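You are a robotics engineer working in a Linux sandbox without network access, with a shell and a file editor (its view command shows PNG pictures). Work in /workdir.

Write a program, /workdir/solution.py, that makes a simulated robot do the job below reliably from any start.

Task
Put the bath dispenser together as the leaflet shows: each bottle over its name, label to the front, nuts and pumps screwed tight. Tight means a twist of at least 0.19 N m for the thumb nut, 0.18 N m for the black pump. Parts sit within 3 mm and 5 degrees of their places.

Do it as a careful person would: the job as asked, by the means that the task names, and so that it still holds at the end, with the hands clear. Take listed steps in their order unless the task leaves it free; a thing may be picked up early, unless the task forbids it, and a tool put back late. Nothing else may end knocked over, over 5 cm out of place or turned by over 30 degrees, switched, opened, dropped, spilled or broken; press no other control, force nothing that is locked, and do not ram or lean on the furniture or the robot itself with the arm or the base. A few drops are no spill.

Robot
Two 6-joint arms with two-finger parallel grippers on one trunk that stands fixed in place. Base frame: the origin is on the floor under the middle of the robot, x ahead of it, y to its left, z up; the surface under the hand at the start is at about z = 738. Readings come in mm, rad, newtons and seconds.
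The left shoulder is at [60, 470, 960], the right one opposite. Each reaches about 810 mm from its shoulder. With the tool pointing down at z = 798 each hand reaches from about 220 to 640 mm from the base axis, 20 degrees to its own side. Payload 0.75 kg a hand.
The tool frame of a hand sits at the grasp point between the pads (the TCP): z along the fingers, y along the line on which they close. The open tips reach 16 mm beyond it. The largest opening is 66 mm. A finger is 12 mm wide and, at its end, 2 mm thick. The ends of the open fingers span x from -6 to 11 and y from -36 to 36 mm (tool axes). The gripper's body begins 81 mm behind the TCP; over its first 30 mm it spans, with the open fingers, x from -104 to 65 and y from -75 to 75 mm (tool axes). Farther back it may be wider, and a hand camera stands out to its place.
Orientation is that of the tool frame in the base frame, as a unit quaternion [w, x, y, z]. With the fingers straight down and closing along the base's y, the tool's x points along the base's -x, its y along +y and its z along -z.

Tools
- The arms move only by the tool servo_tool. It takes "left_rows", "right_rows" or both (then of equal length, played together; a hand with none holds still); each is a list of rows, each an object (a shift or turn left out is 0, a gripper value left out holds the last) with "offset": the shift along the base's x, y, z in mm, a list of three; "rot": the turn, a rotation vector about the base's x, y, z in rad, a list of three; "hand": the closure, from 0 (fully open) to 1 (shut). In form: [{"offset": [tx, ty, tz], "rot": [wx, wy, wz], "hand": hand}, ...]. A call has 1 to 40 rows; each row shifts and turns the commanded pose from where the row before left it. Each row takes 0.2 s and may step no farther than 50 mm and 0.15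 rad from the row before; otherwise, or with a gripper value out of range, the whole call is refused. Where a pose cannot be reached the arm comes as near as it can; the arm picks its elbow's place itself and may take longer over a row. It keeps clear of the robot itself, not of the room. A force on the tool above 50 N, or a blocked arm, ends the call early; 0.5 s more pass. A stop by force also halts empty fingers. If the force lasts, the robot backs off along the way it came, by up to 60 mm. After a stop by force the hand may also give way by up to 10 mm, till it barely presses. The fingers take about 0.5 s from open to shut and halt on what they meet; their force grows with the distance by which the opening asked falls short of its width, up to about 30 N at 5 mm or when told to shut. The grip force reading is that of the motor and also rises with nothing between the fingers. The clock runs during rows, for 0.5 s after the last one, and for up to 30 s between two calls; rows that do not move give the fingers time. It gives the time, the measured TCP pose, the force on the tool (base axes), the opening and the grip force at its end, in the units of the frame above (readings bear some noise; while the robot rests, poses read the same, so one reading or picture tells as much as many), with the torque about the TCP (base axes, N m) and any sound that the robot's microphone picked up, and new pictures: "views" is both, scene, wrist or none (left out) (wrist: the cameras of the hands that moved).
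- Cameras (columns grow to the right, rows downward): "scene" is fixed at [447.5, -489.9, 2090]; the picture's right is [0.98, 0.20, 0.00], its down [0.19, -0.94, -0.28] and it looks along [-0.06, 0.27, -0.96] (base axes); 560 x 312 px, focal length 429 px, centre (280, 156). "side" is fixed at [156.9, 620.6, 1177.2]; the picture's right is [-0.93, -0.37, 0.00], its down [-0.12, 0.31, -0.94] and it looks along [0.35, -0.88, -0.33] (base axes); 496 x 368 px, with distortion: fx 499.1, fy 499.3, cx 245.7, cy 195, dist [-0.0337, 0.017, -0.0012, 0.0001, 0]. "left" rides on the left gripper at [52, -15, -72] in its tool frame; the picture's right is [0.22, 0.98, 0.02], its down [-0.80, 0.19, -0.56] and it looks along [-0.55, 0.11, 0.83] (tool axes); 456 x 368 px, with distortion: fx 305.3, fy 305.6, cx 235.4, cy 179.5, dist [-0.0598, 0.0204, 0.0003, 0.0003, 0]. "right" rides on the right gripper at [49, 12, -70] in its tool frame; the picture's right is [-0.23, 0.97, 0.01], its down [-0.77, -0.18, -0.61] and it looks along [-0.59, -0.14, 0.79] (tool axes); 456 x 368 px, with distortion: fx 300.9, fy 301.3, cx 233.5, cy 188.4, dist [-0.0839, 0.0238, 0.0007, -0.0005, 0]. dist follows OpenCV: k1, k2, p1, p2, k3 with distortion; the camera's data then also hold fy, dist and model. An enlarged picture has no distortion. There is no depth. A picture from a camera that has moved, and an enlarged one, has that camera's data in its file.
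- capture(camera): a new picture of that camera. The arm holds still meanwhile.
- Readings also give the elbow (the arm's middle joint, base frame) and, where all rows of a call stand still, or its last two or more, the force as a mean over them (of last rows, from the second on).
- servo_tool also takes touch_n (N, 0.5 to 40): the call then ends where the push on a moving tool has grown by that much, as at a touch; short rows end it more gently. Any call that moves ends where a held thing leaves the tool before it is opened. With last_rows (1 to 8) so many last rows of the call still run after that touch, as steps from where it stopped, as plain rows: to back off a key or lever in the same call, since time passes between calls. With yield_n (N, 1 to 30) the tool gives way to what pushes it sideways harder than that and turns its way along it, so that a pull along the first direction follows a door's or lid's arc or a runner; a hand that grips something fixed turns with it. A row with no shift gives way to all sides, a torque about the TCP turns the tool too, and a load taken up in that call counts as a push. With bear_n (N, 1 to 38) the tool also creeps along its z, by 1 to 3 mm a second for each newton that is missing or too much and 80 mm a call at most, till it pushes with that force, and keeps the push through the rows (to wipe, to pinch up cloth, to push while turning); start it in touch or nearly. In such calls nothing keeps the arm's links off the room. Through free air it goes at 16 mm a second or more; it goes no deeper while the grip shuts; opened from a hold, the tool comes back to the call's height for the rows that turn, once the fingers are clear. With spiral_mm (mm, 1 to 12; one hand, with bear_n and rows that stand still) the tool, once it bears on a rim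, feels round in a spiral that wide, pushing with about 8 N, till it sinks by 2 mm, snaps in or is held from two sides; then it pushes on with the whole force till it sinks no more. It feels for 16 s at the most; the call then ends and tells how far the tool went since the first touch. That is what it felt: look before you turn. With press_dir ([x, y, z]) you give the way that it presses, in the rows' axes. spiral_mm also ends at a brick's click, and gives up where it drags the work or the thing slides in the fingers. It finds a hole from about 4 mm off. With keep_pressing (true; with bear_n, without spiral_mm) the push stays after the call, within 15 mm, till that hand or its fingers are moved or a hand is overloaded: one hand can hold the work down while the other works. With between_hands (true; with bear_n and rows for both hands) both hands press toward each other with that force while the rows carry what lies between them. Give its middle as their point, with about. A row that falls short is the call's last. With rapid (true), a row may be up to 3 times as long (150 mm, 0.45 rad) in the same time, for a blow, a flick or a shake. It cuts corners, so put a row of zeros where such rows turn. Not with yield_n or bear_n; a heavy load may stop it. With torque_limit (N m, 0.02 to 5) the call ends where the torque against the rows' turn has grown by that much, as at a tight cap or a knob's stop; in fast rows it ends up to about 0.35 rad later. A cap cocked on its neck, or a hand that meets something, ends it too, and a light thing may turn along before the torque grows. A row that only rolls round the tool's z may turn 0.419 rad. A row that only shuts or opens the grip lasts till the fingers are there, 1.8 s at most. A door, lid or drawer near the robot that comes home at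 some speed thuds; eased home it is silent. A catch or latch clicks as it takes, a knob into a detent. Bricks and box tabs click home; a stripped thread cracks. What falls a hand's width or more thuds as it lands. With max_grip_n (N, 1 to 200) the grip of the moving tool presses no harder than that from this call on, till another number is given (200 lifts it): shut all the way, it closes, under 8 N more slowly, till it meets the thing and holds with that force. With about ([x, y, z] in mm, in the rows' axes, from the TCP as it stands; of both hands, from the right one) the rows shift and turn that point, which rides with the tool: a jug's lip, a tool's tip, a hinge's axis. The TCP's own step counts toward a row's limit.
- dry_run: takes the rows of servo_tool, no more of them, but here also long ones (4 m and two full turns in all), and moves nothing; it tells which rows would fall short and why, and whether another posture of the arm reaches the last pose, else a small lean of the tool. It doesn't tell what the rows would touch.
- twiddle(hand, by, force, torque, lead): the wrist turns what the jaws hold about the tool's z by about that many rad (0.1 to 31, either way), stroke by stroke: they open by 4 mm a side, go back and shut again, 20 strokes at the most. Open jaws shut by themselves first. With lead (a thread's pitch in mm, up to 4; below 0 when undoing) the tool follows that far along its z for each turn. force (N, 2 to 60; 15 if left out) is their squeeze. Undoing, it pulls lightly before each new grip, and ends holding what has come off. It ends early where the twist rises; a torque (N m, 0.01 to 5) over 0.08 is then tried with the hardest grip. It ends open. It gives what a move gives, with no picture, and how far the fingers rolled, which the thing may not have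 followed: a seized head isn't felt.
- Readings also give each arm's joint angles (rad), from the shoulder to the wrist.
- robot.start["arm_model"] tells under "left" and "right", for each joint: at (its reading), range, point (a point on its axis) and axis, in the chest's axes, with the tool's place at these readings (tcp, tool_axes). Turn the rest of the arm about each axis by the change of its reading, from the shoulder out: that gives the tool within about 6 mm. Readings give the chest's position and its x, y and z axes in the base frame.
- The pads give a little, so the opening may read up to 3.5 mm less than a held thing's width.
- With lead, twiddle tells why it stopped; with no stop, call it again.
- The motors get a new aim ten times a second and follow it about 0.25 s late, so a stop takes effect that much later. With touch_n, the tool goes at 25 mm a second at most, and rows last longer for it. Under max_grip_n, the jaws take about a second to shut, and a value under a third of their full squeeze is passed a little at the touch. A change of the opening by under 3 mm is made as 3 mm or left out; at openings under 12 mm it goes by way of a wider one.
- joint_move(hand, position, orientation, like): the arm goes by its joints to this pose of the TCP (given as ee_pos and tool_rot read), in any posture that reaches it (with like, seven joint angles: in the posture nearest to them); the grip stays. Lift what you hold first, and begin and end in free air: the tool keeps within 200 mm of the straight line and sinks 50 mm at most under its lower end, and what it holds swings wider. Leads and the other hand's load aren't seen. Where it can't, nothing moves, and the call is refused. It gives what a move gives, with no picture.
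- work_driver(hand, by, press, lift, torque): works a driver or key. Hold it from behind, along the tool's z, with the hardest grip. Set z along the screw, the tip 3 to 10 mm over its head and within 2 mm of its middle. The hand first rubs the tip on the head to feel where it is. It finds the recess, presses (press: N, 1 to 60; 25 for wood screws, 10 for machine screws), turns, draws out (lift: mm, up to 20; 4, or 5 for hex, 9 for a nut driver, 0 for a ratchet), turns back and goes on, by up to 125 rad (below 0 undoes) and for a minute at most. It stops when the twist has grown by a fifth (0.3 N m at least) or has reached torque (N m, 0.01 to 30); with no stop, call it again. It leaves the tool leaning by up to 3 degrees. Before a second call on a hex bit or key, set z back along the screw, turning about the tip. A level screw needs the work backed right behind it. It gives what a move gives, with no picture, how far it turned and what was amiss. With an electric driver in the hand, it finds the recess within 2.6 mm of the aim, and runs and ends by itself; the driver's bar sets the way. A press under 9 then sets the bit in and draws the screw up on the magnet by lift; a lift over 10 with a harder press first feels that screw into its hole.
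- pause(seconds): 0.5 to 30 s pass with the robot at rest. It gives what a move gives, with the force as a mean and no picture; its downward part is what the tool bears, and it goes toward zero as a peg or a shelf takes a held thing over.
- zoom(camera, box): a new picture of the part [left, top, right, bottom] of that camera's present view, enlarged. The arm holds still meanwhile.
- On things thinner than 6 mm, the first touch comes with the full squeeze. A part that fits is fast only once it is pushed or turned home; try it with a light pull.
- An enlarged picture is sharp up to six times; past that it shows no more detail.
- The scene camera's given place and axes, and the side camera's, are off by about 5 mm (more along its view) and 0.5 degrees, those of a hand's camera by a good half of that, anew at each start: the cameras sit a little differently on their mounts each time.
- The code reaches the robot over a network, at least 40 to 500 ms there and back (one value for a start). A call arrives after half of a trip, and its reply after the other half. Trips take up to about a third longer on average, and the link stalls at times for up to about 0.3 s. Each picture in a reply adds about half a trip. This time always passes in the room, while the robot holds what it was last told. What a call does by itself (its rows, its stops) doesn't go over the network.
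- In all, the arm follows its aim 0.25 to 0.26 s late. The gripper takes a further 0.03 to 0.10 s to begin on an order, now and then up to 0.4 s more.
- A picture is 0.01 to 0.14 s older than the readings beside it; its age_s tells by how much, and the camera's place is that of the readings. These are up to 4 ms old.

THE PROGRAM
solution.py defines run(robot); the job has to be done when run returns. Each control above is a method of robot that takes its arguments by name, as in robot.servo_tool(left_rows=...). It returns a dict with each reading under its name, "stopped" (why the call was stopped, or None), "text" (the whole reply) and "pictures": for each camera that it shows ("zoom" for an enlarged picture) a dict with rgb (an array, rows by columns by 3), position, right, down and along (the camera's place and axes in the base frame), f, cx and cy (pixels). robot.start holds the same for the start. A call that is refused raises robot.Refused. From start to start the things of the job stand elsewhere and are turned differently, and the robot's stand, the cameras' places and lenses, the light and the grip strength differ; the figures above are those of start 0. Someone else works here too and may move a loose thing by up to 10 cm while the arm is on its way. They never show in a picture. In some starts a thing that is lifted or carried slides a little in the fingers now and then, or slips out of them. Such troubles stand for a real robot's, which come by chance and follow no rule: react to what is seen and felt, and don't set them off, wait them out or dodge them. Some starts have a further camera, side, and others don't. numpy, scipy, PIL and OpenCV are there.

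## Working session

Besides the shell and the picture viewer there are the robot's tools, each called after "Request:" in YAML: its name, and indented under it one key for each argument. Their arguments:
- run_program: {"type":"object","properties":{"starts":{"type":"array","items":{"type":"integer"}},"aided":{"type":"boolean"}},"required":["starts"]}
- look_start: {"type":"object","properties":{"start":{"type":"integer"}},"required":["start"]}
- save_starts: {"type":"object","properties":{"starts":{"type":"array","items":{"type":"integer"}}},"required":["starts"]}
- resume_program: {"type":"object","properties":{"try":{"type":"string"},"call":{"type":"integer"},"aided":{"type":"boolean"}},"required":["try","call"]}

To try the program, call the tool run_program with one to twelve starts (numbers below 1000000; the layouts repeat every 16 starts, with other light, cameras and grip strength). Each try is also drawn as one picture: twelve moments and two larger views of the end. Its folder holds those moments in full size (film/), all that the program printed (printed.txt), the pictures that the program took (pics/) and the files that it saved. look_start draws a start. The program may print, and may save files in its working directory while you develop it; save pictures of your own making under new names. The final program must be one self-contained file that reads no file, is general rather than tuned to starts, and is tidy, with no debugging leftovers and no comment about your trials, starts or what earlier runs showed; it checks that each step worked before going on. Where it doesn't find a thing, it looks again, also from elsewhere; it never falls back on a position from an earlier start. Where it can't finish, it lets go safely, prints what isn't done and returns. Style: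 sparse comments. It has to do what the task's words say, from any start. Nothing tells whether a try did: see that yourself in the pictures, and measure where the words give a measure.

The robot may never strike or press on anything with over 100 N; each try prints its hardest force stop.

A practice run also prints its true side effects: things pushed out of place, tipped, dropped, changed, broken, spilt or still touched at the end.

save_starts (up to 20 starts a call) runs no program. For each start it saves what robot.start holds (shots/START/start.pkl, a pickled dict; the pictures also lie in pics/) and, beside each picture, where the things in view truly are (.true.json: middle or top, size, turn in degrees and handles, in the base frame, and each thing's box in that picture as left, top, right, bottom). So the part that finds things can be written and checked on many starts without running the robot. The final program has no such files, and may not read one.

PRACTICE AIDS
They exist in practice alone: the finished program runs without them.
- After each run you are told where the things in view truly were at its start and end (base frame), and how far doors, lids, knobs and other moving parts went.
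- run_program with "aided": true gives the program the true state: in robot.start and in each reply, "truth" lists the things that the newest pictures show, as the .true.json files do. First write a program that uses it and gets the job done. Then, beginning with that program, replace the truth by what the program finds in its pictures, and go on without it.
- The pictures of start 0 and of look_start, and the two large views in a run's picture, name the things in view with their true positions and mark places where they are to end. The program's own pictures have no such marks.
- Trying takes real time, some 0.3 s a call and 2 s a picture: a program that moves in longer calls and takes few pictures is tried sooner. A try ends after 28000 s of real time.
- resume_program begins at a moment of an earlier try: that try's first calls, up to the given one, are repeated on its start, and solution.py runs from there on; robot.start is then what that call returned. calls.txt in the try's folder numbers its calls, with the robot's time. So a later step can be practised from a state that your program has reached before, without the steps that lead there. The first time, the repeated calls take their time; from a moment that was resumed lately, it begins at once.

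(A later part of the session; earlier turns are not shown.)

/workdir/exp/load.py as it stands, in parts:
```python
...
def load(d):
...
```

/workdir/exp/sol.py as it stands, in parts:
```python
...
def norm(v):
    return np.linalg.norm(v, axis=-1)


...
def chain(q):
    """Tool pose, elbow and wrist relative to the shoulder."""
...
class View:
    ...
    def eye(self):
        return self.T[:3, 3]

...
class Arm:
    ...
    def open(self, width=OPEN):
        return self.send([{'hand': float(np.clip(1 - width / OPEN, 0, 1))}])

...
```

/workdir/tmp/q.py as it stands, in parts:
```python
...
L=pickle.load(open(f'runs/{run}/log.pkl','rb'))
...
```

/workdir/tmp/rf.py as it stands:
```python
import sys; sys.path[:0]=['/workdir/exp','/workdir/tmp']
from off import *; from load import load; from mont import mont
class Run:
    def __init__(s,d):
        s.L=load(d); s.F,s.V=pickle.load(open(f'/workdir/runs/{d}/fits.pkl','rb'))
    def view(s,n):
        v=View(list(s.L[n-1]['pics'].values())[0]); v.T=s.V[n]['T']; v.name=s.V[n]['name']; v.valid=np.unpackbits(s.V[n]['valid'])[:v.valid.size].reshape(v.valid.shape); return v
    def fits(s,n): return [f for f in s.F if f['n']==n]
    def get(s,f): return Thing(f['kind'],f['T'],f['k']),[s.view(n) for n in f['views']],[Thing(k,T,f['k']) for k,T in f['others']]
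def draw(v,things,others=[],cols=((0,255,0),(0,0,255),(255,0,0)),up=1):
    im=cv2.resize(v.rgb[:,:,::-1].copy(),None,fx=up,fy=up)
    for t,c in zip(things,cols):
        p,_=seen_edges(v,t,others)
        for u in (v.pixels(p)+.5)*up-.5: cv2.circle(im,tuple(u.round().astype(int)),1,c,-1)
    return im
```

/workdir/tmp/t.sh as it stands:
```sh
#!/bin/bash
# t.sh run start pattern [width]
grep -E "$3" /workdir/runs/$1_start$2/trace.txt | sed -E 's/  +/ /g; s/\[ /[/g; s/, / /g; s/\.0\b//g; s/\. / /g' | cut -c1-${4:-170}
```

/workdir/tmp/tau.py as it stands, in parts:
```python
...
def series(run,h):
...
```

Request:
run_program:
  starts: [34,36,38,39,42,43,45,46,47]
  aided: true

```text
start 34: the program ran to its end; ended at 2852 s after 1566 calls; force stops 0; side effects: none; picture: runs/023_start34/film.png
truly, at the start (base frame, mm): shampoo bottle middle [498.0, 332.0, 807.0], turned 118.0 degrees; conditioner bottle middle [418.0, 191.0, 807.0], turned 36.0 degrees; body wash bottle middle [577.0, 183.0, 807.0], turned 47.0 degrees; locking plate middle [668.0, -75.0, 755.0], turned -79.0 degrees; thumb nut middle [417.0, -189.0, 749.0], turned -62.0 degrees; thumb nut middle [483.0, -221.0, 749.0], turned -88.0 degrees; black pump middle [434.0, -308.0, 823.0], turned -11.0 degrees; black pump middle [507.0, -323.0, 823.0], turned -11.0 degrees; black pump middle [580.0, -337.0, 823.0], turned -11.0 degrees; pump block middle [509.0, -315.0, 793.0], turned -101.0 degrees; slate dispenser stand middle [498.0, 0.0, 809.0], turned -113.0 degrees; plate rest middle [673.0, -77.0, 747.0], turned -73.0 degrees
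truly, at the end (base frame, mm): shampoo bottle middle [527.0, 64.0, 821.0], turned -116.0 degrees; conditioner bottle middle [498.0, -2.0, 821.0], turned -116.0 degrees; body wash bottle middle [469.0, -67.0, 821.0], turned -116.0 degrees; locking plate middle [498.0, -2.0, 863.0], turned -113.0 degrees; thumb nut middle [547.0, 110.0, 874.0], turned -109.0 degrees; thumb nut middle [449.0, -113.0, 874.0], turned 2.0 degrees; black pump middle [521.0, 69.0, 849.0], turned -133.0 degrees; black pump middle [492.0, 3.0, 849.0], turned -128.0 degrees; black pump middle [475.0, -72.0, 849.0], turned 50.0 degrees
Trying again: the nut is not where it was
The dispenser is assembled.
real 3102

start 36: the program ran to its end; ended at 1571 s after 772 calls; force stops 38, the hardest at 50 N; side effects: none; picture: runs/023_start36/film.png
truly, at the start (base frame, mm): shampoo bottle middle [513.0, 313.0, 814.0], turned -68.0 degrees; conditioner bottle middle [568.0, 248.0, 814.0], turned -58.0 degrees; body wash bottle middle [400.0, 34.0, 814.0], turned 82.0 degrees; locking plate middle [613.0, 12.0, 761.0], turned -73.0 degrees; thumb nut middle [615.0, -173.0, 755.0], turned -25.0 degrees; thumb nut middle [526.0, -239.0, 755.0], turned -67.0 degrees; black pump middle [444.0, -362.0, 830.0], turned 4.0 degrees; black pump middle [522.0, -356.0, 830.0], turned 11.0 degrees; black pump middle [597.0, -351.0, 830.0], turned 4.0 degrees; slate dispenser stand middle [510.0, -36.0, 816.0], turned -82.0 degrees; plate rest middle [610.0, 16.0, 752.0], turned -76.0 degrees; pump block middle [520.0, -348.0, 800.0], turned -86.0 degrees
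truly, at the end (base frame, mm): shampoo bottle middle [499.0, 37.0, 829.0], turned -81.0 degrees; conditioner bottle middle [510.0, -37.0, 829.0], turned -82.0 degrees; body wash bottle middle [669.0, -95.0, 772.0], turned -79.0 degrees; locking plate middle [664.0, 15.0, 757.0], turned -46.0 degrees; thumb nut middle [615.0, -173.0, 755.0], turned -25.0 degrees; thumb nut middle [526.0, -239.0, 755.0], turned -67.0 degrees; black pump middle [444.0, -362.0, 830.0], turned 4.0 degrees; black pump middle [522.0, -356.0, 830.0], turned 11.0 degrees; black pump middle [597.0, -351.0, 830.0], turned 4.0 degrees
Trying again: the arm was stopped on its way
Trying again: the arm was stopped on its way
Trying again: the arm was stopped on its way
Trying again: the arm was stopped on its way
Trying again: the arm was stopped on its way
Trying again: the bottle is out of reach
Trying again: the bottle is out of reach
Trying again: the bottle is out of reach
Trying again: the bottle is out of reach
Trying again: the bottle is out of reach
Trying again: the bottle is out of reach
Trying again: the bottle is out of reach
Trying again: the bottle is out of reach
Trying again: the bottle is out of reach
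Not done: the bottle could not be fitted. Still to be fitted: bottle, plate, nut, nut, pump, pump, pump
real 1711

start 38: the program ran to its end; ended at 1211 s after 508 calls; force stops 0; side effects: none; picture: runs/023_start38/film.png
truly, at the start (base frame, mm): shampoo bottle middle [426.0, 269.0, 806.0], turned -83.0 degrees; conditioner bottle middle [662.0, 243.0, 806.0], turned 100.0 degrees; body wash bottle middle [524.0, 323.0, 806.0], turned 25.0 degrees; locking plate middle [644.0, -56.0, 756.0], turned 100.0 degrees; thumb nut middle [371.0, -192.0, 750.0], turned -79.0 degrees; thumb nut middle [493.0, -177.0, 750.0], turned -132.0 degrees; black pump middle [463.0, -271.0, 821.0], turned -9.0 degrees; black pump middle [534.0, -282.0, 821.0], turned -9.0 degrees; black pump middle [604.0, -293.0, 821.0], turned -9.0 degrees; slate dispenser stand middle [486.0, 12.0, 807.0], turned -71.0 degrees
truly, at the end (base frame, mm): shampoo bottle middle [467.0, 81.0, 819.0], turned -73.0 degrees; conditioner bottle middle [502.0, -27.0, 804.0], turned -165.0 degrees; body wash bottle middle [524.0, 323.0, 806.0], turned 25.0 degrees; locking plate middle [644.0, -56.0, 756.0], turned 100.0 degrees; thumb nut middle [371.0, -192.0, 750.0], turned -79.0 degrees; thumb nut middle [493.0, -177.0, 750.0], turned -132.0 degrees; black pump middle [463.0, -271.0, 821.0], turned -9.0 degrees; black pump middle [534.0, -282.0, 821.0], turned -9.0 degrees; black pump middle [604.0, -293.0, 821.0], turned -9.0 degrees
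Trying again: something is under the hand
Trying again: the bottle is out of reach
Trying again: the bottle is out of reach
Trying again: the bottle is out of reach
Trying again: the bottle is out of reach
Trying again: the bottle is out of reach
Trying again: the bottle is out of reach
Trying again: the bottle is out of reach
Trying again: the bottle is out of reach
Trying again: the bottle is out of reach
Not done: the bottle could not be fitted. Still to be fitted: bottle, bottle, plate, nut, nut, pump, pump, pump
real 1215

start 39: the program ran to its end; ended at 3594 s after 1938 calls; force stops 0; side effects: none; picture: runs/023_start39/film.png
truly, at the start (base frame, mm): shampoo bottle middle [555.0, 299.0, 807.0], turned -6.0 degrees; conditioner bottle middle [521.0, 369.0, 807.0], turned -54.0 degrees; body wash bottle middle [392.0, 174.0, 807.0], turned -94.0 degrees; locking plate middle [655.0, 85.0, 756.0], turned 81.0 degrees; thumb nut middle [454.0, -215.0, 749.0], turned -121.0 degrees; thumb nut middle [660.0, -200.0, 749.0], turned -87.0 degrees; black pump middle [422.0, -338.0, 822.0], turned 16.0 degrees; black pump middle [493.0, -319.0, 822.0], turned 10.0 degrees; black pump middle [564.0, -298.0, 822.0], turned 16.0 degrees; pump block middle [491.0, -311.0, 793.0], turned -74.0 degrees; slate dispenser stand middle [530.0, -18.0, 808.0], turned -99.0 degrees
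truly, at the end (base frame, mm): shampoo bottle middle [542.0, 51.0, 820.0], turned -101.0 degrees; conditioner bottle middle [531.0, -19.0, 820.0], turned -102.0 degrees; body wash bottle middle [519.0, -88.0, 820.0], turned -102.0 degrees; locking plate middle [531.0, -17.0, 861.0], turned 80.0 degrees; thumb nut middle [551.0, 99.0, 872.0], turned -44.0 degrees; thumb nut middle [511.0, -136.0, 872.0], turned 169.0 degrees; black pump middle [548.0, 45.0, 847.0], turned 44.0 degrees; black pump middle [539.0, -19.0, 847.0], turned 84.0 degrees; black pump middle [516.0, -95.0, 847.0], turned -23.0 degrees
Trying again: the plate does not sit well in the fingers
Trying again: the fingers missed the pump
Trying again: the pump is out of reach
The dispenser is assembled.
real 4197

start 42: the program ran to its end; ended at 2109 s after 1233 calls; force stops 0; side effects: none; picture: runs/023_start42/film.png
truly, at the start (base frame, mm): shampoo bottle middle [460.0, 174.0, 803.0], turned -77.0 degrees; conditioner bottle middle [568.0, 252.0, 803.0], turned -51.0 degrees; body wash bottle middle [353.0, 199.0, 803.0], turned -23.0 degrees; locking plate middle [616.0, 42.0, 748.0], turned -92.0 degrees; thumb nut middle [401.0, -204.0, 741.0], turned -92.0 degrees; thumb nut middle [642.0, -172.0, 741.0], turned -111.0 degrees; black pump middle [424.0, -391.0, 819.0], turned 26.0 degrees; black pump middle [496.0, -357.0, 819.0], turned 26.0 degrees; black pump middle [567.0, -322.0, 819.0], turned 26.0 degrees; slate dispenser stand middle [482.0, -32.0, 804.0], turned -86.0 degrees; plate rest middle [613.0, 40.0, 739.0], turned -73.0 degrees; pump block middle [492.0, -349.0, 788.0], turned -64.0 degrees
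truly, at the end (base frame, mm): shampoo bottle middle [477.0, 45.0, 817.0], turned -89.0 degrees; conditioner bottle middle [482.0, -31.0, 817.0], turned -88.0 degrees; body wash bottle middle [486.0, -107.0, 817.0], turned -89.0 degrees; locking plate middle [480.0, -32.0, 862.0], turned -86.0 degrees; thumb nut middle [473.0, 97.0, 873.0], turned 0.0 degrees; thumb nut middle [490.0, -159.0, 873.0], turned -24.0 degrees; black pump middle [471.0, 51.0, 846.0], turned -140.0 degrees; black pump middle [490.0, -28.0, 846.0], turned 110.0 degrees; black pump middle [495.0, -105.0, 846.0], turned 105.0 degrees
The dispenser is assembled.
real 2464

start 43: the program ran to its end; ended at 4340 s after 2236 calls; force stops 10, the hardest at 50 N; side effects: none; picture: runs/023_start43/film.png
truly, at the start (base frame, mm): shampoo bottle middle [444.0, 94.0, 800.0], turned -117.0 degrees; conditioner bottle middle [597.0, 217.0, 800.0], turned -65.0 degrees; body wash bottle middle [497.0, 385.0, 800.0], turned 54.0 degrees; locking plate middle [632.0, -80.0, 748.0], turned -109.0 degrees; thumb nut middle [397.0, -229.0, 742.0], turned -82.0 degrees; thumb nut middle [493.0, -231.0, 742.0], turned -118.0 degrees; black pump middle [341.0, -312.0, 815.0], turned -20.0 degrees; black pump middle [411.0, -338.0, 815.0], turned -20.0 degrees; black pump middle [481.0, -364.0, 815.0], turned -16.0 degrees; pump block middle [414.0, -331.0, 786.0], turned -110.0 degrees; slate dispenser stand middle [518.0, -45.0, 801.0], turned -99.0 degrees; plate rest middle [628.0, -79.0, 740.0], turned -87.0 degrees
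truly, at the end (base frame, mm): shampoo bottle middle [494.0, 54.0, 814.0], turned -101.0 degrees; conditioner bottle middle [478.0, -17.0, 814.0], turned -101.0 degrees; body wash bottle middle [465.0, -86.0, 814.0], turned -101.0 degrees; locking plate middle [479.0, -15.0, 855.0], turned -101.0 degrees; thumb nut middle [503.0, 103.0, 866.0], turned -144.0 degrees; thumb nut middle [455.0, -134.0, 866.0], turned -93.0 degrees; black pump middle [502.0, 52.0, 841.0], turned 75.0 degrees; black pump middle [621.0, 61.0, 798.0], turned 50.0 degrees; black pump middle [470.0, -17.0, 841.0], turned -87.0 degrees
Trying again: the bottle slipped out of the fingers
Trying again: something is under the hand
Trying again: the pump cannot be set down as it is held
Trying again: the pump is out of reach
Trying again: the arm was stopped on its way
Trying again: the pump cannot be set down as it is held
Trying again: the arm was stopped on its way
Trying again: the pump is out of reach
Trying again: the pump is out of reach
Trying again: the pump is out of reach
Trying again: the pump is out of reach
Trying again: the pump is out of reach
Trying again: the pump is out of reach
Trying again: the pump is out of reach
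Trying again: the pump is out of reach
Trying again: the pump is out of reach
Trying again: the pump is out of reach
Trying again: the pump is out of reach
Trying again: the pump is out of reach
Not done: the pump could not be fitted. Still to be fitted: pump
real 4916

start 45: the program ran to its end; ended at 2461 s after 1290 calls; force stops 0; side effects: none; picture: runs/023_start45/film.png
truly, at the start (base frame, mm): shampoo bottle middle [612.0, 149.0, 814.0], turned -108.0 degrees; conditioner bottle middle [503.0, 152.0, 814.0], turned -118.0 degrees; body wash bottle middle [358.0, 211.0, 814.0], turned -51.0 degrees; locking plate middle [587.0, -117.0, 760.0], turned 60.0 degrees; thumb nut middle [379.0, -166.0, 754.0], turned -179.0 degrees; thumb nut middle [467.0, -240.0, 754.0], turned -58.0 degrees; black pump middle [432.0, -358.0, 830.0], turned -17.0 degrees; black pump middle [506.0, -380.0, 830.0], turned -17.0 degrees; black pump middle [579.0, -402.0, 830.0], turned -17.0 degrees; slate dispenser stand middle [461.0, -50.0, 816.0], turned -89.0 degrees; pump block middle [508.0, -372.0, 800.0], turned -107.0 degrees
truly, at the end (base frame, mm): shampoo bottle middle [458.0, 23.0, 828.0], turned -91.0 degrees; conditioner bottle middle [459.0, -50.0, 828.0], turned -91.0 degrees; body wash bottle middle [461.0, -124.0, 828.0], turned -91.0 degrees; locking plate middle [458.0, -51.0, 871.0], turned 91.0 degrees; thumb nut middle [457.0, 74.0, 887.0], turned -91.0 degrees; thumb nut middle [461.0, -175.0, 882.0], turned -26.0 degrees; black pump middle [458.0, 31.0, 857.0], turned -177.0 degrees; black pump middle [457.0, -58.0, 857.0], turned -15.0 degrees; black pump middle [459.0, -132.0, 857.0], turned -11.0 degrees
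The dispenser is assembled.
real 2481

start 46: the program ran to its end; ended at 2469 s after 1546 calls; force stops 0; side effects: none; picture: runs/023_start46/film.png
truly, at the start (base frame, mm): shampoo bottle middle [508.0, 214.0, 798.0], turned -55.0 degrees; conditioner bottle middle [665.0, 33.0, 798.0], turned 122.0 degrees; body wash bottle middle [392.0, 3.0, 798.0], turned 70.0 degrees; locking plate middle [590.0, -244.0, 749.0], turned 65.0 degrees; thumb nut middle [466.0, -345.0, 743.0], turned -122.0 degrees; thumb nut middle [403.0, -199.0, 743.0], turned -88.0 degrees; black pump middle [378.0, -427.0, 812.0], turned -16.0 degrees; black pump middle [446.0, -446.0, 812.0], turned -16.0 degrees; black pump middle [513.0, -465.0, 812.0], turned -16.0 degrees; pump block middle [448.0, -439.0, 785.0], turned -106.0 degrees; slate dispenser stand middle [521.0, -140.0, 799.0], turned -108.0 degrees; plate rest middle [593.0, -243.0, 741.0], turned -104.0 degrees
truly, at the end (base frame, mm): shampoo bottle middle [540.0, -75.0, 811.0], turned -110.0 degrees; conditioner bottle middle [519.0, -139.0, 811.0], turned -110.0 degrees; body wash bottle middle [499.0, -204.0, 811.0], turned -109.0 degrees; locking plate middle [519.0, -139.0, 850.0], turned 73.0 degrees; thumb nut middle [554.0, -30.0, 860.0], turned -8.0 degrees; thumb nut middle [485.0, -249.0, 860.0], turned -128.0 degrees; black pump middle [534.0, -79.0, 837.0], turned -54.0 degrees; black pump middle [527.0, -139.0, 837.0], turned 94.0 degrees; black pump middle [505.0, -200.0, 837.0], turned 119.0 degrees
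The dispenser is assembled.
real 2840

start 47: the program ran to its end; ended at 3584 s after 1691 calls; force stops 1, the hardest at 50 N; side effects: none; picture: runs/023_start47/film.png
truly, at the start (base frame, mm): shampoo bottle middle [570.0, 239.0, 799.0], turned -65.0 degrees; conditioner bottle middle [513.0, 416.0, 799.0], turned 124.0 degrees; body wash bottle middle [375.0, 164.0, 799.0], turned 46.0 degrees; locking plate middle [608.0, 50.0, 752.0], turned 88.0 degrees; thumb nut middle [487.0, -242.0, 745.0], turned -69.0 degrees; thumb nut middle [454.0, -182.0, 745.0], turned -115.0 degrees; black pump middle [605.0, -297.0, 814.0], turned 39.0 degrees; black pump middle [660.0, -254.0, 814.0], turned 39.0 degrees; black pump middle [714.0, -211.0, 814.0], turned 39.0 degrees; slate dispenser stand middle [468.0, 6.0, 801.0], turned -96.0 degrees
truly, at the end (base frame, mm): shampoo bottle middle [473.0, 73.0, 812.0], turned -98.0 degrees; conditioner bottle middle [467.0, 7.0, 812.0], turned -97.0 degrees; body wash bottle middle [461.0, -59.0, 812.0], turned -97.0 degrees; locking plate middle [468.0, 6.0, 851.0], turned 84.0 degrees; thumb nut middle [456.0, -105.0, 861.0], turned 84.0 degrees; thumb nut middle [478.0, 119.0, 861.0], turned 44.0 degrees; black pump middle [481.0, 75.0, 838.0], turned 103.0 degrees; black pump middle [474.0, 10.0, 838.0], turned 113.0 degrees; black pump middle [467.0, -56.0, 840.0], turned 121.0 degrees
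Trying again: the pump cannot be set down as it is held
Trying again: the pump is not where it was
Trying again: the pump is out of reach
Trying again: the pump did not stay as it was put
Trying again: something is under the hand
Trying again: the pump is out of reach
Trying again: the pump is out of reach
Trying again: the pump is out of reach
Trying again: the pump is out of reach
Trying again: the pump is out of reach
Trying again: the pump is out of reach
Not done: the pump could not be fitted. Still to be fitted: pump
real 4061
```

```bash
cd /workdir && for s in 34 39 42 43 45 46 47; do echo -n "$s: "; grep -h SCREWED runs/023_start$s/trace.txt | sed -E 's/ +\]/]/; s/ +/ /g' | awk '{print $4,$5,$6,$NF}' | tr '\n' ';'; echo; done; tmp/t.sh 023 45 "stroke nut|PECK nut|SEATED nut|SCREWED nut|LEG nut" | head -24
```

```text
34: nut 2 6.19 125.04];nut 2 6.19 125.19];pump 2 1.81 131.65];pump 2 1.79 131.87];pump 2 1.78 131.1];
39: nut 2 6.09 125.43];nut 2 5.68 125.55];pump 2 2.49 132.25];pump 2 0.04 131.95];pump 2 2.4 131.73];
42: nut 2 5.77 125.43];nut 2 5.83 125.16];pump 2 2.03 132.19];pump 2 2.04 132.29];pump 2 2.03 132.26];
43: nut 2 5.55 125.84];nut 2 5.57 125.86];pump 2 0.88 133.43];pump 2 2.29 132.88];
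45: nut 2 1.06 130.07];nut 2 5.55 125.52];pump 2 2.06 132.57];pump 2 2.04 132.2];pump 2 2.04 132.];
46: nut 2 5.55 126.18];nut 2 5.7 125.77];pump 2 1.7 132.6];pump 2 1.69 132.83];pump 2 1.71 132.77];
47: nut 2 5.74 125.68];nut 2 5.7 125.82];pump 2 2.01 132.2];pump 2 1.97 132.21];
424 622 LEG nut right lean 30 w 25.49 [0 0 8.31] [376.95 -169.06 745.66] [457.59 70.88 879.4 ] tilt [0 0.] margin 8
447 673 PECK nut 4.5 [0 0.] True [-0.3 0.2 -2.4 0.1 -0.2 -0 ]
449 676 SEATED nut [0.2 0.4 -0.1 0.4 0 0.1]
464 711 stroke nut left 180 of 180 0.09 False tw 0.08 w 24.4 [-15 13.2 -1.2] [0.4 -1.07 -0.77] z 131.42
471 730 stroke nut left 180 of 180 0.09 False tw 0.07 w 23.8 [-17.1 15.6 0.1] [0.99 -0.75 -0.53] z 131.3
483 747 stroke nut left 12 of 180 0.09 True tw -0.11 w 23.8 [-7.9 9.1 0 ] [-0.21 -0.58 0.2 ] z 131
490 758 stroke nut left 6 of 26 0.26 True tw -0.01 w 24.9 [7.8 -9.6 2.3] [0.52 -0.12 0.02] z 130.33
497 767 stroke nut left 5 of 26 0.26 True tw 0.04 w 25.2 [3.8 -3 0.8] [-0.34 -0.2 -0.38] z 130.08
499 771 SCREWED nut 2 1.06 [-122.8 -0.1 130.07]
510 776 LEG nut right lean 30 w 25.49 [0 0 8.31] [463.8 -244.2 745.66] [461.58 -178.8 879.43] tilt [0 0.] margin 8
534 836 PECK nut 4.5 [0 0.] True [0.1 -0.1 -4.9 0.1 -0.3 -0.1]
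535 837 SEATED nut [-0.1 0.1 -0.5 0.1 -0.2 -0.1]
546 866 stroke nut right 215 of 215 0.09 False tw 0.08 w 24.9 [13.7 10 -1 ] [-0.51 0.01 0.03] z 131.22
554 881 stroke nut right 86 of 215 0.09 True tw -0.05 w 23.8 [10.7 7.2 6.2] [0.51 -0.67 -0.47] z 130.59
563 900 stroke nut right 25 of 26 0.26 False tw 0.02 w 24.1 [0.6 0.9 3.5] [0.14 0.04 -0.4 ] z 130.7
571 916 stroke nut right 26 of 26 0.26 False tw 0.05 w 25.5 [-5.5 -3.7 3 ] [0.17 0.22 -0.08] z 130.27
580 936 stroke nut right 25 of 26 0.26 False tw 0.05 w 23.8 [-3.2 -2.5 2.9] [0.21 0.15 -0.05] z 130.24
587 955 stroke nut right 215 of 215 0.12 False tw 0.06 w 25.2 [16.5 12.1 -1.4] [0.31 -0.41 -0.59] z 130.15
594 977 stroke nut right 215 of 215 0.12 False tw 0.01 w 25.2 [4.4 2.6 -2.2] [-0.85 -1.05 -0.41] z 129.95
601 998 stroke nut right 214 of 215 0.12 False tw 0.03 w 23.8 [17.2 12.3 0.4] [-0.4 -0.74 -0.44] z 129.36
608 1017 stroke nut right 215 of 215 0.12 False tw -0.04 w 24.4 [11.5 8.5 -3.2] [-0.11 -0.22 -0.89] z 128.76
617 1040 stroke nut right 193 of 215 0.12 True tw 0.01 w 25.2 [8.3 5.5 3.8] [0.4 -0.01 0.12] z 128.19
627 1062 stroke nut right 25 of 26 0.26 False tw 0.06 w 24.1 [-11.2 -8.9 -0.4] [0.13 0.46 0.02] z 127.56
636 1079 stroke nut right 26 of 26 0.26 False tw 0.04 w 25.5 [-11 -9.4 0.8] [-0.12 -0.69 -0.8 ] z 127.27
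```

```bash
cd /workdir && tmp/t.sh 023 36 "LEG|TROUBLE|HAUL|LOW|PECK|SEATED|!!" 190 | head -44
```

```text
109 125 LEG bottle left lean 15 w 51.06 [0 0 88.07] [512.65 313.2 745.93] [499.29 36.64 760.65] tilt [0 0.] margin 8
122 166 LOW None
138 193 PECK bottle 25.2 [0 0.] True [-0.9 -0.7 -6.8 -1.1 1.5 0 ]
141 198 SEATED bottle [0.6 -0.8 0.1 -1.4 1.1 -0.3]
162 223 LEG bottle left lean 10 w 51.06 [0 0 87.66] [567.53 248.24 745.93] [308.8 -42.65 744.64] tilt [0 0.] margin 8
177 246 LOW 34
178 249 !! stopped in row 5 (left hand): the force on the tool passed its limit at 50 N (the readings are from after the stop); the commanded pose is now the measured one | 
179 251 !! stopped in row 8 (left hand): the force on the tool passed its limit at 50 N (the readings are from after the stop); the commanded pose is now the measured one | 
180 254 !! stopped in row 11 (left hand): the force on the tool passed its limit at 50 N (the readings are from after the stop); the commanded pose is now the measured one | 
181 258 !! stopped in row 21 (left hand): the force on the tool passed its limit at 50 N (the readings are from after the stop); the commanded pose is now the measured one | 
181 258 TROUBLE in carry the arm was stopped on its way
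181 258 LOW None
182 261 !! stopped in row 5 (left hand): the force on the tool passed its limit at 50 N (the readings are from after the stop); the commanded pose is now the measured one | 
183 263 !! stopped in row 8 (left hand): the force on the tool passed its limit at 50 N (the readings are from after the stop); the commanded pose is now the measured one | 
184 266 !! stopped in row 11 (left hand): the force on the tool passed its limit at 50 N (the readings are from after the stop); the commanded pose is now the measured one | 
185 270 !! stopped in row 21 (left hand): the force on the tool passed its limit at 50 N (the readings are from after the stop); the commanded pose is now the measured one | 
185 270 TROUBLE the arm was stopped on its way
214 338 LEG bottle left lean 0 w 51.06 [0 0 86.75] [546.98 252.69 746.27] [308.8 -42.65 744.64] tilt [0 0.] margin 8
227 356 LOW 32
228 359 !! stopped in row 5 (left hand): the force on the tool passed its limit at 50 N (the readings are from after the stop); the commanded pose is now the measured one | 
229 361 !! stopped in row 8 (left hand): the force on the tool passed its limit at 50 N (the readings are from after the stop); the commanded pose is now the measured one | 
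230 364 !! stopped in row 12 (left hand): the force on the tool passed its limit at 50 N (the readings are from after the stop); the commanded pose is now the measured one | 
231 369 !! stopped in row 22 (left hand): the force on the tool passed its limit at 50 N (the readings are from after the stop); the commanded pose is now the measured one | 
231 369 TROUBLE in carry the arm was stopped on its way
231 369 LOW None
232 371 !! stopped in row 5 (left hand): the force on the tool passed its limit at 50 N (the readings are from after the stop); the commanded pose is now the measured one | 
233 373 !! stopped in row 7 (left hand): the force on the tool passed its limit at 50 N (the readings are from after the stop); the commanded pose is now the measured one | 
234 377 !! stopped in row 14 (left hand): the force on the tool passed its limit at 50 N (the readings are from after the stop); the commanded pose is now the measured one | 
238 384 !! stopped in row 4 (left hand): the force on the tool passed its limit at 50 N (the readings are from after the stop); the commanded pose is now the measured one | 
241 388 !! stopped in row 2 (left hand): the force on the tool passed its limit at 50 N (the readings are from after the stop); the commanded pose is now the measured one | 
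245 393 !! stopped in row 2 (left hand): the force on the tool passed its limit at 50 N (the readings are from after the stop); the commanded pose is now the measured one | 
249 397 !! stopped in row 1 (left hand): the force on the tool passed its limit at 50 N (the readings are from after the stop); the commanded pose is now the measured one | 
252 401 SEATED bottle [-0.2 -1 2.9 -0.1 -0.1 -0.2]
257 405 TROUBLE the arm was stopped on its way
285 465 LEG bottle left lean 0 w 51.06 [0 0 86.75] [545.85 253.02 746.22] [308.8 -42.65 744.64] tilt [0 0.] margin 8
299 482 LOW 32
300 484 !! stopped in row 5 (left hand): the force on the tool passed its limit at 50 N (the readings are from after the stop); the commanded pose is now the measured one | 
301 486 !! stopped in row 8 (left hand): the force on the tool passed its limit at 50 N (the readings are from after the stop); the commanded pose is now the measured one | 
302 489 !! stopped in row 14 (left hand): the force on the tool passed its limit at 50 N (the readings are from after the stop); the commanded pose is now the measured one | 
303 495 !! stopped in row 22 (left hand): the force on the tool passed its limit at 50 N (the readings are from after the stop); the commanded pose is now the measured one | 
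303 495 TROUBLE in carry the arm was stopped on its way
303 495 LOW 4
304 496 !! stopped in row 3 (left hand): the force on the tool passed its limit at 50 N (the readings are from after the stop); the commanded pose is now the measured one | 
305 498 !! stopped in row 6 (left hand): the force on the tool passed its limit at 50 N (the readings are from after the stop); the commanded pose is now the measured one | 
```

```bash
cd /workdir && cat tmp/q.py tmp/tau.py | head -40; cat > tmp/qq.py <<'E'
import sys; sys.path[:0]=['/workdir/exp','/workdir/tmp']
from sol import *
d,h,lo,hi=sys.argv[1:5]; L=pickle.load(open(f'/workdir/runs/{d}/log.pkl','rb')); sd=1 if h=='right' else -1
for e in L[int(lo)-1:int(hi)]:
    if e['name']!='servo_tool' or h+'_rows' not in e['args']: continue
    r=e['r']; q=np.array(r[h+'_joint angles'])[[0,1,3,4,5,6]]*[sd,1,1,sd,1,sd]; F=np.array(r[h+'_contact_force'])
    J=np.array([(chain(q+x*1e-4)[2]-chain(q)[2])/1e-4 for x in np.eye(6)[:3]])/1000
    rows=e['args'][h+'_rows']; off=np.sum([x.get('offset',[0,0,0]) for x in rows],0)
    print(e['n'],len(rows),off.round(0),np.round(r[h+'_ee_pos']),q,'W%.0f'%norm(chain(q)[2]),'F',F.round(0),'tau',(-J@F).round(1),'w',r[h+'_grip_width'],(r['stopped'] or '')[8:18])
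E
python3 tmp/qq.py 023_start36 left 172 185 | sed -E 's/ +/ /g; s/\. / /g'
```

```text
import sys; sys.path[:0]=['/workdir/exp']
from off import *
run,h,lo,hi=sys.argv[1],sys.argv[2],int(sys.argv[3]),int(sys.argv[4])
L=pickle.load(open(f'runs/{run}/log.pkl','rb'))
for e in L[lo-1:hi]:
    if e['name']=='zoom': continue
    r=e['r']; q=np.array(r[h+'_joint angles'])[[0,1,3,4,5,6]]; print(e['n'],q,norm(chain(q)[2]).round(),r[h+'_ee_pos'],r[h+'_contact_force'],r[h+'_grip_width'],r['stopped'] or '')
import sys; sys.path[:0]=['/workdir/exp']
from off import *
def jac(q):
    T=chain(q)[0]; J=[]
    for e in np.eye(6)*1e-5:
        U=chain(q+e)[0]; J.append(np.r_[(chain(q+e)[2]-chain(q)[2])/1e3,0,0,0]/1e-5)
    return np.array(J)
def series(run,h):
    L=pickle.load(open(f'/workdir/runs/{run}/log.pkl','rb')); s=1 if h=='right' else -1; out=[]; C=None; sh=np.array([60,-470.*s,960])
    for e in L:
        if e['name']!='servo_tool' or h+'_rows' not in e['args']: continue
        r=e['r']; q=np.array(r[h+'_joint angles'])[[0,1,3,4,5,6]]*[s,1,1,s,1,s]; tau=-jac(q)@np.r_[r[h+'_contact_force'],r[h+'_ft_torque']]
        M=pose(r[h+'_ee_pos'],chain(q)[0][:3,:3])
        if C is not None:
            for row in e['args'][h+'_rows']: C=pose(C[:3,3]+row.get('offset',0*Z),rot(row.get('rot',0*Z))@C[:3,:3])
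        if r['stopped']: C=M
        d=unchain(shifted(C,-sh))-q if C is not None else q*np.nan
        out.append(dict(n=e['n'],q=q,tau=tau,d=d,w=r[h+'_grip_width'],gf=r[h+'_grasp_force'],stop=bool(r['stopped']),F=norm(np.array(r[h+'_contact_force'])),z=r[h+'_ee_pos'][2]))
    for a,b in zip(out,out[1:]): b['dq']=b['q']-a['q']
    return out[1:]
if __name__=='__main__':
  if len(sys.argv)>3 and sys.argv[2] in('left','right'):
    for o in series(*sys.argv[1:3]):
        if int(sys.argv[3])<=o['n']<=int(sys.argv[4]): print(o['n'],o['q'][1:3],'dq',(o['dq'][[0,1,2,4]]*1e3).round().astype(int),'d',(o['d'][[0,1,2,4]]*1e3).round(),'tau',o['tau'][[0,1,2]].round(1),round(o['F']),'S'*o['stop'],o['w'])
  else:
    for run in sys.argv[1:]:
      for h in('left','right'):
        S=series(run,h); line=f'{run} {h[0]}'
        for name,sel in(('free',lambda o:o['gf']<12),('bottle',lambda o:o['gf']>20 and 44<o['w']<56)):
            line+=' | '+name
            for j in(1,2):
                for sg in(1,-1):
                    v=[o['tau'][j] for o in S if sel(o) and not o['stop'] and sg*o['dq'][j]>0.004 and abs(o['dq']).max()<0.3 and o['q'][1]>0.6]
172 2 [ 1 3 15.] [568 250 847.] [-0.35 0.73 1.19 -0.17 1.09 0.66] W533 F [ 6 -3 -6.] tau [ 0.6 -3.5 -0.9] w 65.1 
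173 2 [ 3 -2 5.] [569 250 850.] [-0.35 0.72 1.19 -0.17 1.09 0.65] W533 F [ 5 -2 -6.] tau [-0.2 -3.6 -1.1] w 65.1 
174 1 [0 0 0] [569 250 850.] [-0.35 0.72 1.19 -0.17 1.09 0.65] W533 F [-0 -0 -2.] tau [ 0.2 -1.1 -0.6] w 49.1 
175 7 [-2 1 41.] [564 252 862.] [-0.35 0.72 1.15 -0.16 1.18 0.64] W538 F [ 26 -9 -21.] tau [ -0.2 -13.7 -3.5] w 49.1 
178 30 [-259 -294 8.] [555 252 862.] [-0.36 0.72 1.15 -0.16 1.23 0.61] W539 F [-12 5 -6.] tau [-0.2 -1.6 -2.7] w 49.1 in row 5 (
179 40 [-227 -158 29.] [555 248 863.] [-0.37 0.72 1.13 -0.16 1.23 0.61] W541 F [-18 7 -7.] tau [-0.2 -1.6 -3.5] w 49.1 in row 8 (
180 40 [-79 -71 44.] [559 249 865.] [-0.36 0.72 1.13 -0.16 1.23 0.62] W542 F [-11 4 -4.] tau [ 0.1 -1.1 -2.3] w 49.1 in row 11 
181 40 [-25 -31 42.] [558 248 867.] [-0.36 0.73 1.11 -0.16 1.24 0.61] W543 F [-6 2 -5.] tau [ 0 -1.9 -2 ] w 49.1 in row 21 
182 5 [14 1 48.] [562 252 866.] [-0.35 0.73 1.11 -0.16 1.24 0.64] W543 F [-7 2 -5.] tau [ 0.1 -2 -2 ] w 49.1 in row 5 (
183 9 [10 -4 49.] [558 250 868.] [-0.36 0.73 1.1 -0.15 1.26 0.62] W545 F [-2 2 -4.] tau [-0.3 -2 -1.5] w 49.1 in row 8 (
184 16 [14 -1 47.] [556 247 870.] [-0.37 0.73 1.09 -0.16 1.28 0.61] W546 F [-7 2 -4.] tau [ 0.1 -1.5 -1.8] w 49.1 in row 11 
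185 31 [15 1 45.] [560 247 873.] [-0.36 0.73 1.08 -0.16 1.28 0.62] W548 F [-6 2 -4.] tau [-0 -1.5 -1.6] w 49.1 in row 21 
```

```bash
cd /workdir && cat > tmp/w.py <<'E'
import sys,glob; sys.path[:0]=['/workdir/exp','/workdir/tmp']
from tau import *
for d in sorted(glob.glob('runs/019_*')+glob.glob('runs/02*')):
    d=d[5:]; out=[]
    try:
      for h in 'left','right':
        S=series(d,h); held=False; up=[];dn=[];fu=[];fd=[]
        for o in S:
            q=o['q']; G=6.86*np.sin(q[1]+.169)+4.19*np.sin(q[1]+q[2])+1.13*np.sin(q[1]+q[2]+q[4]); r=norm(chain(q)[0][:2,3])/1000
            if o['stop'] or abs(o['dq']).max()>.35: continue
            if o['gf']>20 and 44<o['w']<56 and o['dq'][1]<-.03: up.append((-o['tau'][1]-.38*G)/1.35/r)
            if o['gf']<12 and o['dq'][1]<-.03: fu.append(-o['tau'][1]/G)
        out.append('%s %s free %.2f'%(h[0],np.round(up[:5],1),np.median(fu) if fu else 0))
    except Exception as e: continue
    print(d,*out)
E
python3 tmp/w.py 2>&1 | sed -E 's/ +/ /g'
```

```text
019_start11 l [2. 2.3 2. ] free 0.41 r [2.6 1.6 3.4 2.1] free 0.39
019_start13 l [-0.2 3.8 3.8 3.6 5.5] free 0.41 r [4.8 1.3] free 0.40
019_start14 l [4.9] free 0.47 r [4.9] free 0.37
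019_start2 l [8.3 7.5 5.9] free 0.42 r [4.4] free 0.44
019_start3 l [4.3] free 0.45 r [4.1 3.3] free 0.41
019_start4 l [ 3.3 2.3 2.9 1.9 -6.6] free 0.42 r [2.5 3.7] free 0.45
019_start6 l [2.9 2.2 2.3 2.5 1.6] free 0.46 r [2.4] free 0.44
019_start7 l [3.5 3.8 2.9 4.3 1.7] free 0.46 r [2.8 3.9] free 0.43
019_start9 l [7. 7.6 5.1] free 0.41 r [7.4 6.6 7. 2.4] free 0.45
020_start12 l [] free 0.00 r [1.8 1.4 1.4 1.7 0.9] free 0.42
020_start24 l [] free 0.00 r [3.3] free 0.47
020_start28 l [] free 0.00 r [] free 0.00
020_start8 l [] free 0.00 r [1.7 2.7 2.1 2.3 2.8] free 0.48
020_start9 l [] free 0.00 r [2.3 1.5 2. 2. 2.4] free 0.41
022_start11 l [2.4 1.6 1.9 2.3 2.3] free 0.43 r [2.8 2.6 1.9] free 0.45
022_start14 l [ 4.2 4.9 5. -3.7] free 0.42 r [4.9] free 0.43
022_start15 l [2.4 2.6 2.7 3.4 2.7] free 0.42 r [2.6] free 0.47
022_start2 l [] free 0.44 r [] free 0.00
022_start21 l [1.6 2. 2.9 2.6] free 0.42 r [3. 2.8 2.5 2.5 2.8] free 0.44
022_start28 l [4.1 4. 3.9] free 0.40 r [ 3. -5.5 3.5 2.8 2.5] free 0.47
022_start4 l [2.3 1.8] free 0.44 r [] free 0.00
022_start6 l [3. 2.7 2.9 2.6 2.4] free 0.48 r [2.5 2. ] free 0.37
023_start34 l [3.8 4.5 2.5] free 0.40 r [4. 2.] free 0.44
023_start36 l [7.1] free 0.39 r [7.7] free 0.40
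023_start38 l [4.3 3.4 3.3 3.3] free 0.42 r [] free 0.00
023_start39 l [3.5 3.9 3.3 4.6 1.6] free 0.43 r [3. 4.] free 0.43
023_start42 l [4.1 2.7 5.2] free 0.40 r [3.9 2. ] free 0.41
023_start43 l [2.8 2.1 3.1 2.4 3.1] free 0.41 r [2.5 2.6 3.1 3.2 3.3] free 0.43
023_start45 l [3.4 3.9 4.7 4.6 4.8] free 0.42 r [4.9 1.6 2.7 1.4 2. ] free 0.42
023_start46 l [4.3] free 0.49 r [4.1 5.8] free 0.43
023_start47 l [] free 0.40 r [3.7] free 0.42
```

```bash
cd /workdir && tmp/t.sh 023 38 "LEG|TROUBLE|HAUL|LOW|PECK|SEATED|!!|gripped|locate|REFOUND" 150 | sed -n 8,40p
```

```text
122 189 LOW None
125 200 locate bottle 0.67 [-1.8 -0.7 -3 -0.3 1 0 ]
127 200 locate stand 0.73 [-0 -0.1 0.1 0 0 0.1]
132 209 PECK bottle 25.2 [0 0.] True [0.5 1.7 -5.2 -0.6 1.4 0.2]
135 214 SEATED bottle [-2 -2.2 0.4 -1.2 1.8 -0.2]
140 220 locate bottle 0.79 [-2.1 -1.4 0 0 0 0.7]
155 235 locate stand 0.67 [-0.4 -0.3 0.1 0 0 -0 ]
155 235 locate block 0.47 [-0 -0 0 -0 0 -0.]
158 250 LEG bottle left lean 50 w 47.43 [0 0 83.93] [666.03 244.76 743.35] [304.88 19.15 742.16] tilt [0 0.] margin 8
162 257 locate bottle 0.65 [-0.5 -0.2 0.2 -0 0 0.6]
165 260 locate bottle 0.63 [-0.6 -0.2 -0 -0 0 -7.3]
170 268 gripped bottle 48.6 47.43 [0.7 0.3 0.5 -0 0.2 0.2]
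170 268 HAUL 0.09 [-8.9 4.56 -0 ]
174 272 locate bottle 0.53 [-0.7 -4.7 0.3 -2.1 0.4 -0.3]
174 272 LOW 38
177 282 locate bottle 0.48 [0.1 -0.8 0.4 -0.6 -0.1 0.2]
180 290 SEATED bottle [-0.5 -1.1 2.6 -0.4 0.4 0.8]
185 295 locate bottle 0.56 [0.7 3.3 0.1 -0 -0 10.2]
189 311 LEG bottle left lean 15 w 47.43 [0 0 82.11] [305.53 21.86 742.29] [489.95 14.18 757.35] tilt [0 0.] margin 8
194 327 locate bottle 0.61 [0.3 0.4 0.1 0 0 -1.6]
197 330 locate bottle 0.52 [-0.2 -0.1 0.1 0 0 -1.9]
202 338 gripped bottle 45.8 47.43 [0 1 -0.6 -0.3 0 -0.3]
205 340 locate bottle 0.67 [-0.8 -0.6 2.7 -0.4 0.6 -0 ]
205 340 LOW 16
209 355 locate bottle 0.61 [0.7 0.1 0.1 0.2 -0.4 0.2]
211 355 locate stand 0.71 [-0.1 -0 0.1 0 0 -0 ]
223 375 PECK bottle 25.2 [0 0.] True [0.1 -1.6 -4.7 -0.5 1.3 -0.2]
226 380 SEATED bottle [-1 -0.5 -0.3 -0.8 1.4 -0.4]
231 386 locate bottle 0.77 [-1.5 -0 -0 0 0 1.9]
234 393 LEG bottle left lean -35 w 47.43 [0 0 83.4] [489.39 15.64 757.44] [338.66 -1.97 742.16] tilt [0 0.] margin 8
238 402 locate bottle 0.7 [-0.1 0 0 -0 -0 -0.8]
241 405 locate bottle 0.7 [-0.2 0.1 -0 0 0 0.7]
244 410 gripped bottle 45.6 47.43 [2.1 0.4 -0.2 0.5 0.3 0.3]
```

```bash
cd /workdir && tmp/t.sh 023 38 "label|face|LEG" 100 | awk '$1<235' | awk '{if($3=="LEG")print "\n"$1,"LEG"; else if ($3=="face") printf "\n%s\n",$0; else if($1>140) printf "%s:q%s s%s f%s; ",$1,$4,$5,$6}'; echo; tmp/t.sh 023 38 "." 150 | awk '$1>=244 && $1<=300' | grep -v -E " fit |label|check" | head -60
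```

```text
109 LEG
143:q0 s1 f4.31; 
143 228 face 0 True [1.79 -1 -0.25 -1 ]

155 235 face 1 False [-0.1 0 -0.37 -2.45]
158:q0 s1 f0.61; 158:q3 s1 f0.83; 
158 250 face 0 True [-1.4 0 -0.37 -2.3 ]

158 LEG
174:q2 s1 f0.34; 177:q0 s0.25 f1.3; 185:q3 s0.32 f0.19; 189:q0 s1 f1.66; 
189 311 face 0 True [-1.34 -0.37 -1 -1 ]

189 LEG
194:q3 s1 f4.98; 197:q3 s1 f4.09; 205:q3 s1 f5.39; 209:q3 s1 f5.88; 231:q3 s1 f4.7; 234:q0 s1 f0.73; 234:q3 s1 f5.12; 
234 393 face 3 True [-1.68 -1 -1 2.74]

234 LEG

244 410 gripped bottle 45.6 47.43 [2.1 0.4 -0.2 0.5 0.3 0.3]
247 412 locate bottle 0.58 [0.7 0.7 0.2 -0.2 -0.5 -0.3]
247 412 LOW None
249 426 !! None | left hand out of reach approached as far as the arm can: row 10 (row 10: joint 5 at its end (1 is at the shoulder); short by 2 mm an
250 427 !! None | left hand out of reach approached as far as the arm can: row 1 (row 1: joint 5 at its end (1 is at the shoulder); short by 12 mm and
252 427 locate bottle 0.71 [0.5 -0.2 -0 -0.1 -0.4 -0.3]
252 427 settle 145 -121.5
253 432 !! None | left hand out of reach approached as far as the arm can: row 5 (row 5: joint 5 at its end (1 is at the shoulder); short by 3 mm and 
254 438 settle 83.3 -65.7
254 438 TROUBLE in carry something is under the hand
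254 438 LOW None
255 449 !! None | left hand out of reach approached as far as the arm can: row 38 (row 38: the arm is stretched; short by 4 mm and 0.07 rad)
256 450 !! None | left hand out of reach approached as far as the arm can: row 2 (row 2: the arm is stretched; short by 3 mm and 0.07 rad)
259 452 locate bottle 0.7 [-1.5 0.1 -0.2 0.2 1 0.3]
261 452 locate stand 0.75 [-1.5 -0.5 0.1 0 0 0.2]
261 452 settle 97.1 -90
263 469 settle 3.7 -30.8
263 469 TROUBLE something is under the hand
264 469 spy pic#119 []
265 471 lower 168 owed 5.9 [-2.8 2.3 -1.5]
266 472 lower 161.2 owed 7.2 [-11.6 9.5 -2.7]
267 474 lower 156.3 owed 10.2 [-5.8 3.8 -0.4]
282 484 locate stand 0.62 [0.6 3.4 0 0 -0 -1 ]
282 484 locate block 0.47 [-0 0 0 0 0 0.]
282 484 lead scene 0.61 [503.91 -30.76 805.29] 89.91 57
288 523 REFOUND bottle 0.63 3 [503.55 -30.9 806.2 ] 90.37 1.58
288 523 TRUE ([502 -27 804] 90 [781 828])
292 556 face 0 True [-1.3 0 0 0.69]
292 556 TROUBLE the bottle is out of reach
293 556 spy pic#134 []
```

```bash
cd /workdir && cat tmp/show.py; python3 tmp/show.py 023_start38 0.8 162 165 174 185 194 231
```

```text
import sys; sys.path[:0]=['/workdir/exp','/workdir/tmp']
from rf import *
R=Run(sys.argv[1]); ims=[]
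for n in sys.argv[3:]:
    F=R.fits(int(n)); f=max(F,key=lambda f:f['r'][0]+.02*(f is F[0])); t,V,o=R.get(f)
    for v in V: ims.append(draw(v,[t],o))
mont(ims,'/workdir/tmp/m.png',4,float(sys.argv[2]))
```

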